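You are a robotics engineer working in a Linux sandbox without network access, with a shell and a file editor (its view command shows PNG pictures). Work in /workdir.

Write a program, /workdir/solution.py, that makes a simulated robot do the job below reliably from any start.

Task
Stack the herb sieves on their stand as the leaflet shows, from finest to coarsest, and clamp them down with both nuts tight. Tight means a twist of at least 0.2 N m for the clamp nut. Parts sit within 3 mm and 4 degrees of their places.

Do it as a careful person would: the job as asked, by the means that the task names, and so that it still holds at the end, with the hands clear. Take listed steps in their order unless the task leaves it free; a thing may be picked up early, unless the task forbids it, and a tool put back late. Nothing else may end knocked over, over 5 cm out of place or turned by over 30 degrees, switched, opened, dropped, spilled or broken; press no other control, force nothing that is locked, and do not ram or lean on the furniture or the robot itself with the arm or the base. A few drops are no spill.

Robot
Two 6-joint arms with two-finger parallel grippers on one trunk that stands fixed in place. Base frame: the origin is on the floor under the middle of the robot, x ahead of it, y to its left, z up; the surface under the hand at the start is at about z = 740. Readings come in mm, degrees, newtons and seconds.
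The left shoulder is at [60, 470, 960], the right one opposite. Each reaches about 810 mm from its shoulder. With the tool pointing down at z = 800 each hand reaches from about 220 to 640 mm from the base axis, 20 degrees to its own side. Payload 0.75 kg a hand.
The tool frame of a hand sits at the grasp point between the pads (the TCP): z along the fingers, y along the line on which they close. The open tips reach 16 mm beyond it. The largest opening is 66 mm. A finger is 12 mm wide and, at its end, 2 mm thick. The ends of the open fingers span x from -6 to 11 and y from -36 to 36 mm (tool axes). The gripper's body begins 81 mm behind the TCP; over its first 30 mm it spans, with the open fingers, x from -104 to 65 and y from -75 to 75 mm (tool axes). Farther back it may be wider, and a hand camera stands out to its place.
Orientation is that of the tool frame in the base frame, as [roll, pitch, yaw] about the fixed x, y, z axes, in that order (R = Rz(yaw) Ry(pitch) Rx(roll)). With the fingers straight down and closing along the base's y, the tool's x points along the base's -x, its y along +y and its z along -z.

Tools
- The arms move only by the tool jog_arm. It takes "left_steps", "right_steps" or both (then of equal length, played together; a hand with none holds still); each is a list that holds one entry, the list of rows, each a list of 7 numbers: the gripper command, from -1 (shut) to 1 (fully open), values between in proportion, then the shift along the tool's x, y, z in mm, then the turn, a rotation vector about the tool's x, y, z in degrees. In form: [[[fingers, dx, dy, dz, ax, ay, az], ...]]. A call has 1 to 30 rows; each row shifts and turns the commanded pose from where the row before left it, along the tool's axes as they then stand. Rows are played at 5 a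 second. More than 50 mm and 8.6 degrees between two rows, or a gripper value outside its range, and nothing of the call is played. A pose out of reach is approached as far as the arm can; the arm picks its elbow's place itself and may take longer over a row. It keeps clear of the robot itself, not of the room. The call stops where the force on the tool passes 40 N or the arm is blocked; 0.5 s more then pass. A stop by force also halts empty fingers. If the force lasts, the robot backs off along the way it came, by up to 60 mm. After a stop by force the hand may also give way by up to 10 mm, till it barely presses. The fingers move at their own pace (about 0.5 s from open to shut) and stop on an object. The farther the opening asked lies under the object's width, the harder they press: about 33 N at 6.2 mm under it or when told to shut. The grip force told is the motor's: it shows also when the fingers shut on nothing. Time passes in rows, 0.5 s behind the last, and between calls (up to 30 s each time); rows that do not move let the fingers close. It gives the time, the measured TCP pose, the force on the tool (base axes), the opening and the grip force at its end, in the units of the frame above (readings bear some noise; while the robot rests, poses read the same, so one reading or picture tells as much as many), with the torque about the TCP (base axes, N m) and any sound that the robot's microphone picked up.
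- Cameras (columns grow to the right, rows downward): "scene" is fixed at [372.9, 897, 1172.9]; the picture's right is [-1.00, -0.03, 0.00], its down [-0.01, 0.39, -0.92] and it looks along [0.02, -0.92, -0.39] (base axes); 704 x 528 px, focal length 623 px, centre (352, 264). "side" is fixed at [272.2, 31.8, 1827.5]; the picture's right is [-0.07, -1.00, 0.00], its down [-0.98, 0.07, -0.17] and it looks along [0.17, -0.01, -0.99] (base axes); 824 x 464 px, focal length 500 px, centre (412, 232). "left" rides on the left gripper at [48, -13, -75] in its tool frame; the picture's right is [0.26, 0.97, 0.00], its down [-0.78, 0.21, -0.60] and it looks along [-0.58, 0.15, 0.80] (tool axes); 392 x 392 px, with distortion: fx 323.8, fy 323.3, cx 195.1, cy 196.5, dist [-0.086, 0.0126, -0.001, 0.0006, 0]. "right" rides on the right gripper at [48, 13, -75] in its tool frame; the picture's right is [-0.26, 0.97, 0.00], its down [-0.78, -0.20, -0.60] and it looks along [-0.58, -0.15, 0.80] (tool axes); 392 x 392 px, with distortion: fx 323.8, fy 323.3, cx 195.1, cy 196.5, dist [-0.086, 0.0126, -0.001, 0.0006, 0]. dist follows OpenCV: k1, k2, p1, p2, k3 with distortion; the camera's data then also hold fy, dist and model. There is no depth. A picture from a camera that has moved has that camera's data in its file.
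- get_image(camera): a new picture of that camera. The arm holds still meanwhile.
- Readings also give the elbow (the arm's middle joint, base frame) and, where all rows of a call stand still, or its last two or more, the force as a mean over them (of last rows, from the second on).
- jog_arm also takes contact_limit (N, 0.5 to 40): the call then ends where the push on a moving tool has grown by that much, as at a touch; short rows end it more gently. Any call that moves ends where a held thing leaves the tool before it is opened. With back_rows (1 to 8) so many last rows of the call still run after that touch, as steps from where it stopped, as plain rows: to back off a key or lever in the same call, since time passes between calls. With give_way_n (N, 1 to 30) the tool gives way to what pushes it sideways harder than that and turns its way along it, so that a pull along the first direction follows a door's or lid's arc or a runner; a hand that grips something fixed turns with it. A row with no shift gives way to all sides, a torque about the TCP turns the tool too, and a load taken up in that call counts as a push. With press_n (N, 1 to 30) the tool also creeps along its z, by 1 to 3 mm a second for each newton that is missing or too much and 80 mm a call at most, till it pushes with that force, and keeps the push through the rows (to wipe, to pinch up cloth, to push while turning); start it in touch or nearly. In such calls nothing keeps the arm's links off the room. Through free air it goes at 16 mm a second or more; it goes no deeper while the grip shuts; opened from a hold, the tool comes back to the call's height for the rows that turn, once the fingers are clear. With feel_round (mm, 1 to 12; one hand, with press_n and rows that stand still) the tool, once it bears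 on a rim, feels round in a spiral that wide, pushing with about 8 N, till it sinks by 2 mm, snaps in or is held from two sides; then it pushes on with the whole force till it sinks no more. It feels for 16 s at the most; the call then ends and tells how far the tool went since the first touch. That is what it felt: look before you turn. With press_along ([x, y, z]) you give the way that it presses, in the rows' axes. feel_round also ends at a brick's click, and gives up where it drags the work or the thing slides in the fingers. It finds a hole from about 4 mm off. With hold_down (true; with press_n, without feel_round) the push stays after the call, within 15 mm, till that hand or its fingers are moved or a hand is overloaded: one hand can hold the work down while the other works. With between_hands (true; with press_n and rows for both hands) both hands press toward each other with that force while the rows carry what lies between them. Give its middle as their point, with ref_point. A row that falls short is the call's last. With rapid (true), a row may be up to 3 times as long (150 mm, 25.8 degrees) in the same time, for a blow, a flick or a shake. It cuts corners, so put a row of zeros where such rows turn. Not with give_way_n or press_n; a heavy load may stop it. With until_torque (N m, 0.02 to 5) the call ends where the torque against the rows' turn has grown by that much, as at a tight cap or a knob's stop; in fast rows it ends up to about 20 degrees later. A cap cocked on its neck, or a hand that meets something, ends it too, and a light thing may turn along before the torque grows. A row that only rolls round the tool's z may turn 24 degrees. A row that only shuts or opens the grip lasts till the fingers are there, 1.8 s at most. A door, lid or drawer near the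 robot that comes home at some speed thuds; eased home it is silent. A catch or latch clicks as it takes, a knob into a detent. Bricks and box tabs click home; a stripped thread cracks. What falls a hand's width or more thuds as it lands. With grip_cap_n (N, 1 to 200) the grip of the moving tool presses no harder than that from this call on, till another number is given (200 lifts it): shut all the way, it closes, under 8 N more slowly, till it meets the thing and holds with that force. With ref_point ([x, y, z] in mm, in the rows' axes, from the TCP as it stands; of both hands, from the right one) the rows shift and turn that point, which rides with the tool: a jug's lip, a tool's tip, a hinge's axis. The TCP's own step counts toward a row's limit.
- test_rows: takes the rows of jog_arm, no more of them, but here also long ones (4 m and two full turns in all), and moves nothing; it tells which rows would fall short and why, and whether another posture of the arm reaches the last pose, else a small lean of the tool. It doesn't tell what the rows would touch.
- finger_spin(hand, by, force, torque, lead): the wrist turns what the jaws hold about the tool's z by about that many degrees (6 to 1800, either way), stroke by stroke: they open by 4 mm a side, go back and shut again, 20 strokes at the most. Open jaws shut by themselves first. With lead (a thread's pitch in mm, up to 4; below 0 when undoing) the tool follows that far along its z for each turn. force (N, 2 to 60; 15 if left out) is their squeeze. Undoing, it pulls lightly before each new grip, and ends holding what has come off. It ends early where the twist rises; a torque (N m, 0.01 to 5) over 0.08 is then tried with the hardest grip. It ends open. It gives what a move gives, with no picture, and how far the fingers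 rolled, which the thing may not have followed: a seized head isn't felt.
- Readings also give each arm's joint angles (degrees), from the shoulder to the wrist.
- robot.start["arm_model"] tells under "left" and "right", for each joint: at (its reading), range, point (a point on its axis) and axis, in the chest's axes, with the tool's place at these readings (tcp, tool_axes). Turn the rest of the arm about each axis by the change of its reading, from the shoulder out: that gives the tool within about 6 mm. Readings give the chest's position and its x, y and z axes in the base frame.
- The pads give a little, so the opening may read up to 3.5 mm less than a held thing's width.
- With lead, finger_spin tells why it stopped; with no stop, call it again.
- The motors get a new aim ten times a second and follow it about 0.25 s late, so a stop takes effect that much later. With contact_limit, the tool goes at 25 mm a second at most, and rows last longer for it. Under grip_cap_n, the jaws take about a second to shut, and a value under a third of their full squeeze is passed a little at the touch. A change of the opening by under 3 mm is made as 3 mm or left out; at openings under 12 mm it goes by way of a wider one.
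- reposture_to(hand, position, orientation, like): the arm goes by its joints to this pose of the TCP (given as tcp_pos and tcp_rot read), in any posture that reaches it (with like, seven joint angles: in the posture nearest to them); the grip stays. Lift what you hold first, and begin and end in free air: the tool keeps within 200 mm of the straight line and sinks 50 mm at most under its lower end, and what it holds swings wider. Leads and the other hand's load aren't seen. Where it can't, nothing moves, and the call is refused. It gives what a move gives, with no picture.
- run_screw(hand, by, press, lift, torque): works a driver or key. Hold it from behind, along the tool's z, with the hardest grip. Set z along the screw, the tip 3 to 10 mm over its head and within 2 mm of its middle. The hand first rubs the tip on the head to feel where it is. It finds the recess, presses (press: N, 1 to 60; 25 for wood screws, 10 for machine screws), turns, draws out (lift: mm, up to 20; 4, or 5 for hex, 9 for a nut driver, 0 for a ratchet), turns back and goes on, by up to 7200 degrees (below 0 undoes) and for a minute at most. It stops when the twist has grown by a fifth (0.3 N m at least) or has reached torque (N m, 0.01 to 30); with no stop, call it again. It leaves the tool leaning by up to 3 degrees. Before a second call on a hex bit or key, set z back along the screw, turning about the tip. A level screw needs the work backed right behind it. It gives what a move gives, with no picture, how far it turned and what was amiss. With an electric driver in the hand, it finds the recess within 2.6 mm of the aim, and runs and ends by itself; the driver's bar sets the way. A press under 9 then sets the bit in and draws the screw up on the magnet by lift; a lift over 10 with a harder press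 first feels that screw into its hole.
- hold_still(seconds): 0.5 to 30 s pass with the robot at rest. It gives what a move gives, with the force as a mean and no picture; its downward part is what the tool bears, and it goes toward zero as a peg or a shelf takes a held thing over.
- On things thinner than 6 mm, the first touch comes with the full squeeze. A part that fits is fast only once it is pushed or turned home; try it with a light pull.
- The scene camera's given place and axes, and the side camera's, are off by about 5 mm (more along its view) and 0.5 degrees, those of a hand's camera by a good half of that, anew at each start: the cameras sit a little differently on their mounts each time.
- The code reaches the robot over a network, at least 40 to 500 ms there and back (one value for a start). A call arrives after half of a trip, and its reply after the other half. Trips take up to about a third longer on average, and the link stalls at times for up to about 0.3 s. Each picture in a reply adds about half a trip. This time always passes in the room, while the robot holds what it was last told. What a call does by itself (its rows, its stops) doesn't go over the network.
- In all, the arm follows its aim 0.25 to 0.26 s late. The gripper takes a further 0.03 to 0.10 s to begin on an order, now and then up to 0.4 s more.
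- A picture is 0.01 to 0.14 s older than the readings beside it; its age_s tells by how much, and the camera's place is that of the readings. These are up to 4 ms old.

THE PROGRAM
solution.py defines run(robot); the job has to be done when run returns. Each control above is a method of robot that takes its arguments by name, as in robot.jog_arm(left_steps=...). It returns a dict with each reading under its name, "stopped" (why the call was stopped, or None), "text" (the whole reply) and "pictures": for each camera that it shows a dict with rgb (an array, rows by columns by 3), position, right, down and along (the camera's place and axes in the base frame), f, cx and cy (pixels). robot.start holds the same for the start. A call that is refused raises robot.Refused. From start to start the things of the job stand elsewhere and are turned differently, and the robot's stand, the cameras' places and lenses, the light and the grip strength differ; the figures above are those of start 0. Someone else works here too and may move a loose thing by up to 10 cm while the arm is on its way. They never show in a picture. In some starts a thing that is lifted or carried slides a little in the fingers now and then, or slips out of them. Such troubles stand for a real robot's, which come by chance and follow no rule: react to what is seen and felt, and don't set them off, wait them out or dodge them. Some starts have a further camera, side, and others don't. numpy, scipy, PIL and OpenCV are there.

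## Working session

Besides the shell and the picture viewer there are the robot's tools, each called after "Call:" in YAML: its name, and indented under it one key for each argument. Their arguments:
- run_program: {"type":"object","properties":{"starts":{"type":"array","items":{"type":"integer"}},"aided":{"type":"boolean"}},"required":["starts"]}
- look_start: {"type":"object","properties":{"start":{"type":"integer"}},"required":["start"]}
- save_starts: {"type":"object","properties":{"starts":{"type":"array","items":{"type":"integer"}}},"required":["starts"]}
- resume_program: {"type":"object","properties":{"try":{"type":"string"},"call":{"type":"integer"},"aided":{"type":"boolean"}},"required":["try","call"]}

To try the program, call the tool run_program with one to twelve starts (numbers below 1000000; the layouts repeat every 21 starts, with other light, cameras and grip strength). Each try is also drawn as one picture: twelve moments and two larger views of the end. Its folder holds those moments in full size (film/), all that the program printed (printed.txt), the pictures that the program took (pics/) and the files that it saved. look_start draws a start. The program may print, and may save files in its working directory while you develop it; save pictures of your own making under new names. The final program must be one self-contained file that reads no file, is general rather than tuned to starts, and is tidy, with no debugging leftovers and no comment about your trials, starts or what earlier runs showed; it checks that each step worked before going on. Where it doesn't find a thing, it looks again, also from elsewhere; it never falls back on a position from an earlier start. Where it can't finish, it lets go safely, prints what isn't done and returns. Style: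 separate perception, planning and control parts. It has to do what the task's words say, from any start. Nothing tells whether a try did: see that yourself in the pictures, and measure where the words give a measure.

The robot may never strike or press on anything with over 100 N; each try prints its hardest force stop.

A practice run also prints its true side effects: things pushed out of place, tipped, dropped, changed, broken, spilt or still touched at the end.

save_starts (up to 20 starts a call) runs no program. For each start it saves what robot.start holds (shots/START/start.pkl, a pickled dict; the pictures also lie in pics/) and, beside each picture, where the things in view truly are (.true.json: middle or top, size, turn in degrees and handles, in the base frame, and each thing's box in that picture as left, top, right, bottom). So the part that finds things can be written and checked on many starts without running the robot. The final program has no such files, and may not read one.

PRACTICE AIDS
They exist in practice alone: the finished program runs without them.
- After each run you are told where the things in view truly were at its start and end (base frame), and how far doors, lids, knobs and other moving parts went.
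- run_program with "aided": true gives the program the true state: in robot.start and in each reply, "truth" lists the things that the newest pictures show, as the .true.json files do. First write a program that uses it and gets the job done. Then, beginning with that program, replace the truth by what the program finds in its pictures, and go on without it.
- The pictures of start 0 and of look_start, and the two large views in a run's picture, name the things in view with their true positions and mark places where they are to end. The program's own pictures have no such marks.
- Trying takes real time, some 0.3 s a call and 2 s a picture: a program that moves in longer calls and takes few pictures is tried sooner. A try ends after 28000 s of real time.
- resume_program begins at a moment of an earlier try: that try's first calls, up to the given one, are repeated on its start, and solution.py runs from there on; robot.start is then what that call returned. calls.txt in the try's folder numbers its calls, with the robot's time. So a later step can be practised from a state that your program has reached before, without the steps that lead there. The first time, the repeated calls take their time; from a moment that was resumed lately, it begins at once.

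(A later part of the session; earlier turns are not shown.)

```bash
cd /workdir; wc -l src/*; cat src/p0_head.py src/p2_plan.py
```

```text
   132 src/p0_head.py
   666 src/p1_see.py
   563 src/p2_plan.py
   253 src/p3_control.py
   660 src/p4_job.py
  2274 total
"""Stack the herb sieves on their stand, finest first, and clamp them with the bar and both nuts.

The file has four parts: perception (finds things and calibrates the arms with the hand cameras),
planning (grips and collision-free paths), control (moves the soft arms) and the job itself.
Lengths are in mm and angles in degrees. Poses are 4x4 matrices in the base frame.
"""
import collections
import contextlib
import copy
import heapq
import itertools
import math

import cv2
import numpy as np
from scipy import ndimage

# ---------------------------------------------------------------------------------------------
# The things of the job. A part's frame is at the middle of its underside, z up, x along it.
# ---------------------------------------------------------------------------------------------

TABLE = 740.0
SIEVES = ("green", "red", "blue", "yellow", "purple", "orange")  # 0.5, 1, 2, 4, 6 and 8 mm mesh
STACK_ORDER, CLAMP = ("pan",) + SIEVES + ("lid",), ("bar", "nut")
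RING_RADIUS, RING_BORE, RING_HEIGHT, RIM_BEVEL = 39.0, 36.5, 26.0, 0.7  # the pan and the sieves
SKIRT_RADIUS, SKIRT_HEIGHT, SKIRT_BEVEL = 34.6, 7.0, 1.2
LID_EDGE, LID_TOP, KNOB_RADIUS, KNOB_TOP = 9.4, 10.0, 10.3, 27.0
BAR_LENGTH, BAR_WIDTH, BEAM_BOTTOM, BAR_TOP, BAR_BORE = 160.0, 24.0, 21.0, 31.4, 4.8
NUT_RADIUS, NUT_HEIGHT, NUT_BORE, KNURL_BOTTOM, KNURL_TOP, COLLAR_RADIUS = 12.8, 18.0, 4.1, 6.0, 16.8, 8.0
PLATE_LENGTH, PLATE_WIDTH, PLATE_BOTTOM, PLATE_TOP = 162.7, 108.4, 6.0, 17.8
SEAT_RADIUS, SEAT_TOP = 40.5, 26.0
ROD_OFFSET, ROD_RADIUS, ROD_TOP = 64.0, 4.0, 214.0
LEVELS = {kind: (RING_HEIGHT - SKIRT_HEIGHT) * (count + 1) for count, kind in enumerate(STACK_ORDER)}  # over the table
LEVELS["bar"] = LEVELS["lid"] + LID_TOP
LEVELS["nut"] = 200.0  # where it meets the thread
NUT_DOWN, THREAD_PITCH = 192.4, 1.25  # where it meets the bar

# The robot
SHOULDER = np.array([60.0, 470.0, 0.0])  # the left one, from the chest
UPPER_ARM, FOREARM, HAND, ELBOW_SET = 305.9, 300.0, 199.7, 11.3
FINGER_TIP, PAD_MIDDLE, WIDE_OPEN = 16.0, 2.5, 66.0

# ---------------------------------------------------------------------------------------------
# Geometry
# ---------------------------------------------------------------------------------------------


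def pose(rotation=np.eye(3), place=(0, 0, 0)):
    matrix = np.eye(4)
    matrix[:3, :3], matrix[:3, 3] = rotation, place
    return matrix


def shift(x=0.0, y=0.0, z=0.0):
    return pose(place=(x, y, z))


def turn(axis, angle):
    """Rotation about the x, y or z axis (0, 1, 2)."""
    c, s = math.cos(math.radians(angle)), math.sin(math.radians(angle))
    i, j = (axis + 1) % 3, (axis + 2) % 3
    matrix = np.eye(4)
    matrix[i, i], matrix[i, j], matrix[j, i], matrix[j, j] = c, -s, s, c
    return matrix


def nudge(step):
    """The pose that a shift and a rotation vector make."""
    return pose(cv2.Rodrigues(np.radians(np.asarray(step[3:], float)))[0], step[:3])


def rotation_vector(matrix):
    axis = np.array([matrix[2, 1] - matrix[1, 2], matrix[0, 2] - matrix[2, 0], matrix[1, 0] - matrix[0, 1]]) / 2
    sine = np.linalg.norm(axis)
    return axis * math.degrees(math.atan2(sine, (np.trace(matrix[:3, :3]) - 1) / 2)) / max(sine, 1e-12)


def inverse(matrix):
    return pose(matrix[:3, :3].T, -matrix[:3, :3].T @ matrix[:3, 3])


def transform(matrix, points):
    return np.asarray(points, float) @ matrix[:3, :3].T + matrix[:3, 3]


def difference(start, goal):
    """The shift and the rotation vector from one pose to another, in base axes."""
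    return np.r_[goal[:3, 3] - start[:3, 3], rotation_vector(goal @ inverse(start))]


def between(start, goal, share):
    """The pose a share of the straight way from one pose to another."""
    step = difference(start, goal) * share
    return pose((nudge(step) @ start)[:3, :3], start[:3, 3] + step[:3])


def within(error, tolerances):
    return np.linalg.norm(error[:2] / tolerances[:2]) < 1 and (np.abs(error) < tolerances).all()


def standing(x, y, z=TABLE, yaw=0.0):
    return shift(x, y, z) @ turn(2, yaw)


def yaw_of(matrix):
    return math.degrees(math.atan2(matrix[1, 0], matrix[0, 0]))


def lean_of(matrix):
    return math.degrees(math.acos(min(1.0, matrix[2, 2])))


def bearing(vector):
    return math.degrees(math.atan2(vector[1], vector[0]))


def wrap(angle, period=360.0):
    return (angle + period / 2) % period - period / 2


def unit(vectors):
    return vectors / (np.linalg.norm(vectors, axis=-1, keepdims=True) + 1e-12)


def ramp(value, zero, one):
    return np.clip((value - zero) / (one - zero), 0, 1)


class Failure(Exception):
    """A step did not work."""


# ---------------------------------------------------------------------------------------------
# Planning: the arm's kinematics and shape
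# ---------------------------------------------------------------------------------------------

JOINT_AXES = (2, 1, 1, 0, 1, 0)
JOINT_LOW = np.array([-150.0, -60.0, 17.0, -120.0, 8.0, -165.0])
JOINT_HIGH = np.array([150.0, 69.7, 165.0, 120.0, 120.0, 165.0])
JOINT_SPARE = np.array([3.0, 0.6, 13.0, 8.0, 3.0, 8.0])  # what plans keep free for corrections
LINKS = [np.eye(4), np.eye(4),
         turn(1, ELBOW_SET) @ shift(z=UPPER_ARM) @ turn(1, -ELBOW_SET - 90), shift(x=FOREARM), np.eye(4), np.eye(4)]
FLANGE = turn(1, 90)
TOOL_DOWN = np.diag([-1.0, 1.0, -1.0, 1.0])
GAZE = unit(np.array([-0.42, 0.12, 0.9]))  # from the left camera through the gap between the open fingers


def tool_pose(place, heading, tilt):
    """The tool with its closing axis level. It points down, and by tilt outwards along heading."""
    return shift(*place) @ turn(2, heading) @ turn(1, -tilt) @ TOOL_DOWN


def joint_frames(shoulder, joints):
    frames = [shift(*shoulder)]
    for link, axis, angle in zip(LINKS, JOINT_AXES, joints):
        frames.append(frames[-1] @ link @ turn(axis, angle))
    return frames[1:]


def forward(shoulder, joints):
    return joint_frames(shoulder, joints)[-1] @ FLANGE @ shift(z=HAND)


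def backward(shoulder, tool):
    """The joints that bring the tool to a pose, with elbow and wrist bent the usual way; None if too far."""
    wrist = tool[:3, 3] - HAND * tool[:3, 2] - shoulder
    distance = np.linalg.norm(wrist)
    if not 60 < distance < UPPER_ARM + FOREARM - 0.5:
        return None
    at_shoulder = math.degrees(math.acos((UPPER_ARM ** 2 + distance ** 2 - FOREARM ** 2) / (2 * UPPER_ARM * distance)))
    at_elbow = math.degrees(math.acos((UPPER_ARM ** 2 + FOREARM ** 2 - distance ** 2) / (2 * UPPER_ARM * FOREARM)))
    swing = bearing(wrist)
    lift = math.degrees(math.acos(wrist[2] / distance)) - at_shoulder - ELBOW_SET
    bend = 180 - at_elbow + ELBOW_SET
    rest = (turn(2, swing) @ turn(1, lift + bend - 90)).T @ tool @ FLANGE.T
    return np.array([swing, lift, bend, bearing([-rest[2, 0], rest[1, 0]]),
                     math.degrees(math.acos(np.clip(rest[0, 0], -1, 1))), bearing([rest[0, 2], rest[0, 1]])])


def finger_balls(opening):
    """Balls (x, y, z, radius) that fill the fingers, in the tool's frame."""
    balls = []
    for z in (13.5, 8, 1, -8, -19, -32, -46, -58):
        front, back, thickness = finger_section(z)
        radius = min(thickness / 2, 14.0)
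        balls += [(x, side * (opening / 2 + radius), z, radius + 0.5)
                  for x in (front + radius, back - radius) for side in (1, -1)]
    return np.array(balls)


def body_balls(side):
    """Balls that fill the rest of the hand: the rail, both cameras and the wrist."""
    balls = [(x, y, -83, 18) for x in (-8, 8) for y in range(-60, 61, 20)]
    balls += [(x, y, -98, 13) for x in (-25, 25) for y in (-30, 0, 30)]
    balls += [(53, -13 * side, -80, 17), (32, -8 * side, -88, 10), (-50, 0, -128, 18), (-8, 0, -120, 35)]
    balls += [(-5, 0, -160, 43), (0, 0, -200, 43)] + [(x, y, z, 23) for x, z in ((-100, -118), (-78, -126)) for y in (-8, 8)]
    return np.array(balls, float)


def part_balls(kind):
    """Balls that fill a carried part, in its own frame."""
    if kind == "nut":
        return np.array([(0, 0, 9, 13.0)])
    if kind == "bar":
        return np.array([(x, 0, 25, 12.0) for x in range(-68, 69, 17)] + [(x, 0, 11, 12.0) for x in (-25, 25)])
    return np.c_[circle(RING_RADIUS - 12, 12.0, 12)[0], np.full(12, 13.0)]


def moved_balls(matrix, balls):
    return np.c_[transform(matrix, balls[:, :3]), balls[:, 3]]


class Kinematics:
    """One arm's true geometry: the nominal one with the errors that the calibration finds."""

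    def __init__(self, side, chest, mount):
        self.side, self.nominal_shoulder = side, chest + SHOULDER * [1, side, 1]
        self.base = Slack(20, 10, 10, 0, 0, 0)
        self.zeros = [Slack(0, 0, 0, *np.eye(3)[axis] * spread) for axis, spread in zip(JOINT_AXES, (1, 0.7, 0.7, 4, 4, 4))]
        self.mount = [Slack(2.5, 2.5, 2.5, 0.3, 0.3, 0.3), mount]
        self.body = body_balls(side)

    def slacks(self):
        return [self.base, *self.zeros, self.mount[0]]

    def shoulder(self):
        return self.nominal_shoulder + self.base.value[:3]

    def offsets(self):
        return np.array([zero.value[3 + axis] for zero, axis in zip(self.zeros, JOINT_AXES)])

    def chain(self, read_joints, read_tool, play):
        """The chain to the tool for one reading. Play is the slack that the calibration leaves in that posture."""
        chain = [shift(*self.nominal_shoulder), self.base]
        for link, axis, angle, zero in zip(LINKS, JOINT_AXES, read_joints, self.zeros):
            chain += [link @ turn(axis, angle), zero]
        finer = inverse(forward(self.nominal_shoulder, read_joints)) @ read_tool
        return chain + [FLANGE, play, shift(z=HAND) @ finer]

    def tool(self, joints):
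        return forward(self.shoulder(), joints)

    def solve(self, tool, spare=0.0):
        """The true joints for a tool pose, or None where they would come within spare of their limits."""
        joints = backward(self.shoulder(), tool)
        if joints is None:
            return None
        read = joints - self.offsets()
        return joints if (read > JOINT_LOW + spare).all() and (read < JOINT_HIGH - spare).all() else None

    def nearest(self, tool):
        """The true joints for a tool pose, drawn in a little if it is just out of reach."""
        inward = unit(self.shoulder() - transform(tool, (0, 0, -HAND)))
        for back in range(16):
            joints = self.solve(shift(*inward * back) @ tool)
            if joints is not None:
                return joints
        raise Failure("an arm cannot reach far enough")

    def balls(self, joints, opening, load=None):
        """The balls of the fingers with their load (balls in the tool's frame), and those of the hand and arm."""
        frames = joint_frames(self.shoulder(), joints)
        tool = frames[-1] @ FLANGE @ shift(z=HAND)
        shoulder, elbow, wrist = (frames[k][:3, 3] for k in (1, 2, 3))
        limbs = [(*(wrist + (elbow - wrist) * t), 44 if t < 0.4 else 34) for t in np.linspace(0.15, 1, 7)]
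        limbs += [(*(elbow + (shoulder - elbow) * t), 34) for t in (0.15, 0.3, 0.45, 0.6)]
        fingers = finger_balls(opening) if load is None else np.vstack([finger_balls(opening), load])
        return moved_balls(tool, fingers), np.vstack([moved_balls(tool, self.body), limbs])

    def gazing(self, target, distance, heading, tilt):
        """The tool pose from which the hand's camera sees a point between the fingers."""
        tool = tool_pose((0, 0, 0), heading, tilt)
        ahead = compose(self.mount)[:3, 3] + GAZE * [1, self.side, 1] * distance
        return shift(*(target - transform(tool, ahead))) @ tool


# ---------------------------------------------------------------------------------------------
# Planning: what stands in the way, and paths round it
# ---------------------------------------------------------------------------------------------

CELL = 10.0
GRID = np.stack(np.meshgrid(np.arange(150, 1000, CELL), np.arange(-900, 900, CELL), indexing="ij"), -1)
PLATFORM_FRONT, PLATFORM_DROP = 195.0, 122.0  # the robot's platform, from the base axis and under the shoulders
OPEN_GROUND = 430.0  # nothing tall stands nearer to the robot than this
TALL, LEAN = 280.0, 0.35  # the leaflet's height, and how far at least it leans back for each mm of that


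def cell_of(places):
    cells = np.round((np.asarray(places)[..., :2] - GRID[0, 0]) / CELL).astype(int)
    return tuple(np.moveaxis(np.clip(cells, 0, np.array(GRID.shape[:2]) - 1), -1, 0))


class Thing:
    def __init__(self, kind, place):
        self.kind, self.place = kind, place
        self.aim = None if kind in ("stand", "nut") else shift(z=LEVELS[kind])  # its pose on the stand, to be
        self.seat, self.lost = None, False  # and that pose once it is there
        self.failed = collections.Counter()  # how often each arm and grip has failed to bring it there

    def on_table(self):
        return self.place[2, 3] < TABLE + SKIRT_HEIGHT

    def posts(self):
        """Upright cylinders (x, y, radius, top) that cover the thing."""
        if self.kind == "bar":
            posts = [(x, 0, 15, BAR_TOP) for x in range(-70, 71, 14)]
        elif self.kind == "stand":
            posts = [(x, y, 26, PLATE_TOP + 2) for x in range(-57, 58, 19) for y in (-30, 30)]
            posts += [(side * x, y, radius, PLATE_TOP + 2) for x, y, radius in ((57, 0, 26), (73, 46, 11), (73, -46, 11)) for side in (1, -1)]
            posts += [(0, 0, SEAT_RADIUS, SEAT_TOP)] + [(x, 0, ROD_RADIUS, ROD_TOP) for x in (-ROD_OFFSET, ROD_OFFSET)]
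        elif self.kind == "lid":
            posts = [(0, 0, RING_RADIUS, LID_TOP), (0, 0, KNOB_RADIUS, KNOB_TOP)]
        else:
            posts = [(0, 0, NUT_RADIUS, NUT_HEIGHT) if self.kind == "nut" else (0, 0, RING_RADIUS, RING_HEIGHT)]
        posts = np.array(posts, float)
        return np.c_[transform(level(self.place), posts[:, :3] * [1, 1, 0])[:, :2], posts[:, 2], posts[:, 3] + self.place[2, 3]]


def posts_of(things):
    return np.vstack([thing.posts() for thing in things] + [[(-1e4, 0, 1, 0)]])


def gap_to_posts(balls, posts):
    aside = np.hypot(balls[:, None, 0] - posts[:, 0], balls[:, None, 1] - posts[:, 1]) - posts[:, 2]
    above = balls[:, None, 2] - posts[:, 3]
    return (np.where((aside > 0) & (above > 0), np.hypot(aside, above), np.maximum(aside, above)) - balls[:, None, 3]).min()


def gap_between(balls, others):
    return (np.linalg.norm(balls[:, None, :3] - others[:, :3], axis=2) - balls[:, None, 3] - others[:, 3]).min()


class World:
    """The things found so far, and which of the table is known to be clear."""

    def __init__(self):
        self.things = []
        self.to_edge, self.to_tall = None, None  # distances over the grid, once the table is mapped
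        self.keep_clear = []  # where the stand is to pass

    def one(self, kind):
        return next((thing for thing in self.things if thing.kind == kind), None)
< truncated lines 350-411 >
...n(gaps)

    def cost(self, tools, least=4.0):
        """How awkward a series of tool poses is; infinite if one is out of reach or too near to something.

        At the first pose the load is where it belongs, and may touch.
        """
        postures = [self.model.solve(tool, JOINT_SPARE) for tool in tools]
        if any(joints is None for joints in postures):
            return math.inf
        gap = math.inf
        for joints in postures:
            gap = min(gap, self.gap(joints, loaded=joints is not postures[0]))
            if gap < least:
                return math.inf
        _, lift, bend, roll, pitch, spin = postures[0]
        strain = np.array([1.8 * ramp(lift, 61, 69), 2.2 * ramp(bend, 62, 30), ramp(pitch, 35, 11), roll / 90, spin / 170])
        return strain @ strain + 3 * ramp(gap, 24, 0) ** 2

    def travel(self, start, end):
        """About how far the hand moves between two postures."""
        return float(np.linalg.norm((end - start) * [9, 8, 6, 2.5, 3.5, 2]))

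    def route(self, start, goal, margin=22.0):
        """The postures to pass on a clear way from start to goal, or None."""
        ends = [(joints, self.gap(joints) - 2) for joints in (start, goal)]

        def clear(a, b):
            for t in np.linspace(0, 1, int(self.travel(a, b) / 18) + 2)[1:]:
                joints = a + (b - a) * t
                if self.gap(joints) < min(margin, *(gap + 0.12 * self.travel(end, joints) for end, gap in ends)):
                    return False
            return True

        if clear(start, goal):
            return [goal]
        nodes = [start, goal] + self.detours(start, goal)
        reached, edges = {}, [(0.0, 0.0, 0, 0)]
        while edges:
            _, length, node, before = heapq.heappop(edges)
            if node in reached or (node and not clear(nodes[before], nodes[node])):
                continue
            reached[node] = reached[before] + [nodes[node]] if node else []
            if node == 1:
                return reached[node]
            for other, joints in enumerate(nodes):
                total = length + self.travel(nodes[node], joints) + 40
                if other not in reached:
                    heapq.heappush(edges, (total + self.travel(joints, goal), total, other, node))
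        return self.route(start, goal, margin / 2) if margin > 10 else None

    def detours(self, start, goal):
        """Postures above, behind and beside the start, the goal and the middle of the way."""
        postures = []
        for joints in (start, goal, (start + goal) / 2):
            tool = self.model.tool(joints)
            inward = unit((self.model.shoulder() - tool[:3, 3]) * [1, 1, 0])
            ways = inward, [-1, 0, 0], [0, self.model.side, 0]
            for way, back, up in itertools.product(ways, (0, 60, 150), (0, 40, 100, 180, 270)):
                posture = self.model.solve(shift(*np.multiply(way, back)) @ shift(z=up) @ tool)
                if posture is not None and (back or (up and way is inward)) and self.gap(posture) > 10:
                    postures.append(posture)
        return postures


# ---------------------------------------------------------------------------------------------
# Planning: grips
# ---------------------------------------------------------------------------------------------

GRASPS = {  # height of the fingertips, the part's top, the gripped width and the opening to come with
    "ring": (12.0, RING_HEIGHT, RING_RADIUS - RING_BORE, 22.0),
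    "lid": (LID_TOP + 3.5, KNOB_TOP, 2 * KNOB_RADIUS, 42.0),
    "bar": (BEAM_BOTTOM - 4, BAR_TOP, BAR_WIDTH, 46.0),
    "nut": (5.0, NUT_HEIGHT, 2 * NUT_RADIUS, 46.0)}
TILTS = (0, 10, 20, 28, 35, 41, 46, 51, 56)
LIFT = 50.0
UPWARD = [(0, 0, 22, 0), (0, 0, LIFT, 0)]
ENTRIES = {"bar": ROD_TOP - LEVELS["bar"] - BEAM_BOTTOM, "nut": ROD_TOP - LEVELS["nut"]}  # how far they slide down the rods
AWKWARD = 4.5  # a move that costs more is worth a change of hands


class Grip:
    """How a hand holds a kind of part. The side tells which wall of a ring is pinched, or puts a bar's grip off its middle."""

    def __init__(self, kind, tilt, side):
        self.kind, self.tilt, self.side = kind, tilt, side
        floor, top, self.width, self.opening = GRASPS.get(kind, GRASPS["ring"])
        tool = tool_pose((0, 0, 0), 0, tilt)
        z = np.linspace(FINGER_TIP, -30, 47)
        edges = transform(tool, np.vstack([np.c_[x, 0 * z, z] for x in finger_section(z)[:2]]))
        lowest = edges[edges[:, 2].argmin()]
        patch = edges[edges[:, 2] < lowest[2] + top - floor, 0]
        if kind in GRASPS:
            ahead, aside = (lowest[0] - 2) * ramp(tilt, 0, 30) + side * BAR_LENGTH / 5, 0
        else:
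            ahead, aside = (patch.min() + patch.max()) / 2, side * (RING_RADIUS + RING_BORE) / 2
        self.tool = shift(-ahead, -aside, floor - lowest[2]) @ tool
        self.cost = (tilt / 60) ** 2 + 1.5 * side * (kind == "bar")

    def at(self, place, heading):
        """The tool's pose on a part that stands at a place."""
        return level(place, place[2, 3]) @ turn(2, heading - yaw_of(place)) @ self.tool

    def load(self):
        return moved_balls(inverse(self.tool), part_balls(self.kind))

    def headings(self, model, place):
        if self.kind == "bar":
            return [yaw_of(place), yaw_of(place) + 180]
        if self.kind == "nut" and place[2, 3] > TABLE + BAR_TOP:  # the other hand is to look between the fingers
            return [bearing(model.shoulder() * [1, -1, 1] - place[:3, 3])]
        return bearing(place[:3, 3] - model.shoulder()) + np.arange(-72, 73, 8)

    def best(self, space, place, way):
        """The least awkward heading at a place, as (cost, tool pose). The way holds the steps off that pose."""
        tools = [self.at(place, heading) for heading in self.headings(space.model, place)]
        options = [(space.cost([tool] + [off(tool, step) for step in way]), tool) for tool in tools]
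        return min(options, key=lambda option: option[0])

    def way_down(self):
        """The way to a part on the table. It begins where the hand's camera sees all of the part."""
        return UPWARD + [(0, 0, LIFT, 0.9 * self.tilt)]


def grips_for(kind, mounting):
    """A nut is mounted from straight above, so that the wrist can turn it, and the bar by its middle."""
    tilts = (0,) if kind == "nut" and mounting else TILTS
    sides = (1, -1) if kind not in GRASPS else (0, 1) if kind == "bar" and not mounting else (0,)
    return [Grip(kind, tilt, side) for tilt in tilts for side in sides]


def off(tool, step):
    """A tool pose after a step: a shift in base axes, and a way back against its heading."""
    x, y, z, back = step
    return shift(x - back * tool[1, 1], y + back * tool[0, 1], z) @ tool


def way_in(kind, stand):
    """The steps off its seat that a part passes. The round parts come in between the rods, the others over them."""
    if kind in CLAMP:
        return [(0, 0, ENTRIES[kind] + up, 0) for up in (13, 32)]
    (x, y, _), up = stand[:3, 1] * -np.sign(stand[0, 1]), max(30, 120 - LEVELS[kind])
    return [(0, 0, 22, 0), (50 * x, 50 * y, 11 + up / 2, 0), (100 * x, 100 * y, up, 0)]


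class Move:
    """A plan to take a part from where it stands to a place: the arm, its grip and the tool's pose at both ends."""

    def __init__(self, cost, arm, grip, pick, drop, way):
        self.cost, self.arm, self.grip, self.pick, self.drop, self.way = cost, arm, grip, pick, drop, way

    def waypoints(self):
        return [off(self.drop, step) for step in self.way]

    def balls(self):
        """The room that the arm takes up at the drop and on its way there."""
        model, postures = self.arm.model, [self.arm.model.solve(tool) for tool in [self.drop] + self.waypoints()]
        return np.vstack([balls for joints in postures for balls in model.balls(joints, self.grip.opening, self.grip.load())])


def plan_move(world, arms, thing, place, way, onto=()):
    """The easiest way to take a thing to a place with one grip. Its cost is infinite if there is none."""
    moves, under = [Move(math.inf, *[None] * 5)], [thing] + ([] if thing.on_table() else world.stack() + [world.one("stand")])
    for arm, grip in itertools.product(arms, grips_for(thing.kind, mounting=bool(onto))):
        cost, pick = grip.best(Space(world, arm.model, None, grip.opening, touching=under), thing.place, grip.way_down())
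        if cost < math.inf:
            space = Space(world, arm.model, None, grip.opening, grip.load(), touching=onto, carried=thing)
            more, drop = grip.best(space, place, way)
            cost += more + grip.cost + 0.7 * thing.failed[arm.name, grip.tilt, grip.side]
            moves.append(Move(cost, arm, grip, pick, drop, way))
    return min(moves, key=lambda move: move.cost)


def plan_mounting(world, arms, thing):
    stand = world.one("stand")
    return plan_move(world, arms, thing, stand.place @ thing.aim, way_in(thing.kind, stand.place), world.stack() + [stand])


def free_places(world, thing, near, yaws):
    """Places on the table where a thing can stand, some way apart, the nearest to a point first."""
    room, places = world.room(without=thing), []
    for yaw in yaws:
        posts = Thing(thing.kind, standing(0, 0, yaw=yaw)).posts()
        spots, chosen = GRID[np.all([room[cell_of(GRID + (x, y))] > radius + 20 for x, y, radius, _ in posts], axis=0)], []
        for spot in spots[np.argsort(np.linalg.norm(spots - near, axis=1))]:
            if len(chosen) < 30 and all(math.dist(spot, other) > 45 for other in chosen):
                chosen.append(spot)
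        places += [standing(*spot, yaw=yaw) for spot in chosen]
    return sorted(places, key=lambda place: math.dist(place[:2, 3], near))


def plan_spot(space, thing, grip, tool):
    """The nearest place where a held thing can be stood on the table."""
    for place in free_places(space.world, thing, tool[:2, 3], [yaw_of(tool @ inverse(grip.tool))]):
        if grip.best(space, place, UPWARD)[0] < AWKWARD:
            return place
    raise Failure(f"there is no room to set the {thing.kind} down")


def handy_spot(world, thing):
    """About where a thing should stand to be mounted: beside the stand, and a nut on the side of its rod."""
    target = world.one("stand").place @ thing.aim
    return np.array([400.0, 200 * np.sign((target if thing.kind == "nut" else thing.place)[1, 3])])


def trouble(world, arms, thing):
    """How hard it is to mount a thing from where it stands. If no hand can, that grows with the way still to go."""
    return min(plan_mounting(world, arms, thing).cost, 4 * AWKWARD + math.dist(thing.place[:2, 3], handy_spot(world, thing)) / 10)


def plan_relay(world, later, arms, thing):
    """A move to a free spot from which a thing will later be easier to mount, or None if none is worth it."""
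    here, best = thing.place, None
    limit = math.inf if in_the_way(world, thing) else trouble(later, arms, thing)
    for place in free_places(world, thing, handy_spot(later, thing), (90, 45, 135, 0) if thing.kind == "bar" else (0,)):
        if limit < AWKWARD:
            break
        thing.place = place
        onward = trouble(later, arms, thing) + 1
        thing.place = here
        move = plan_move(world, arms, thing, place, UPWARD) if onward < limit else None
        if move and move.cost + onward < limit:
            best, limit = move, move.cost + onward
    return best


# ---------------------------------------------------------------------------------------------
# Planning: hands on the rods
# ---------------------------------------------------------------------------------------------

STATION = (375.0, 0.0)  # here each hand reaches the top of its own rod from straight above
ROD_OPENING, ROD_WAY = 28.0, (0, 0, 0, 55)
ROD_GRIPS = ((70, 55), (70, 60), (85, 50), (85, 55), (85, 62), (85, 70), (105, 50), (105, 70))  # height and tilt


def own_rod(arm, stand):
    """The foot of the rod on an arm's side, in the stand's frame."""
    return shift(x=ROD_OFFSET * arm.model.side * np.sign(stand[1, 0]))


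def plan_rod_grip(world, arm, places):
    """The tool's pose in the stand's frame that best holds the arm's own rod at all these places of the stand, or None."""
    stand = world.one("stand").place
    grips = [own_rod(arm, stand) @ tool_pose((0, 0, height), -heading * arm.model.side - yaw_of(stand), tilt) @ shift(-PAD_MIDDLE, 0, -6)
             for height, tilt in ROD_GRIPS for heading in range(35, 111, 5)]
    costs = np.array([grip[2, 3] / 50 for grip in grips])
    for place in places:
        later = world.with_stand_at(place)
        space = Space(later, arm.model, None, ROD_OPENING, touching=[thing for thing in later.stack() if thing.kind in CLAMP])
        for index in np.flatnonzero(costs < math.inf):
            costs[index] += space.cost([place @ grips[index], off(place @ grips[index], ROD_WAY)])
    return grips[costs.argmin()] if costs.min() < math.inf else None


def track(start, goal, count=8):
    """The places that the stand passes on its way over the table."""
    return [between(start, goal, t) for t in np.linspace(0, 1, count)]


def plan_haul(world, arms, goal):
    """The farthest place on the way to a goal that the stand can be drawn to without a change of grips, and those grips."""
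    start = world.one("stand").place
    for place in track(start, goal, 5)[:0:-1]:
        grips = {arm: plan_rod_grip(world, arm, track(start, place, 3)) for arm in arms}
        if all(grip is not None for grip in grips.values()):
            return place, grips
    raise Failure("the hands cannot get at the rods")


def stand_between(grips, before):
    """Where the stand is, judged by the hands that hold its rods with these grips."""
    left, right = (transform(arm.tool() @ inverse(grip) @ own_rod(arm, before), (0, 0, grip[2, 3])) for arm, grip in grips.items())
    return standing(*(left + right)[:2] / 2, yaw=yaw_of(before) + wrap(bearing(left - right) - yaw_of(before), 180))


def over_nut(place, heading, centre=0.0):
    """The tool's pose that takes a nut on its rod deep between the fingers, so far along the pads."""
    return tool_pose(transform(place, (0, 0, FINGER_TIP + 2.5)), heading, 0) @ shift(-centre)


def in_the_way(world, thing):
    mine, posts = thing.posts(), posts_of(world.keep_clear)
    return (np.linalg.norm(mine[:, None, :2] - posts[:, :2], axis=2) - mine[:, None, 2] - posts[:, 2]).min() < 10


def plan_gaze(space, target, distance, tilts, swings=range(-60, 61, 15)):
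    """The easiest tool pose from which the hand's camera sees a point, or None. Swings are off the arm's own line."""
    ahead = bearing(target - space.model.shoulder())
    tools = [space.model.gazing(target, distance, ahead + swing * space.model.side, tilt) for swing in swings for tilt in tilts]
    costs = [space.cost([tool], least=20.0) for tool in tools]
    return tools[int(np.argmin(costs))] if min(costs) < math.inf else None
```

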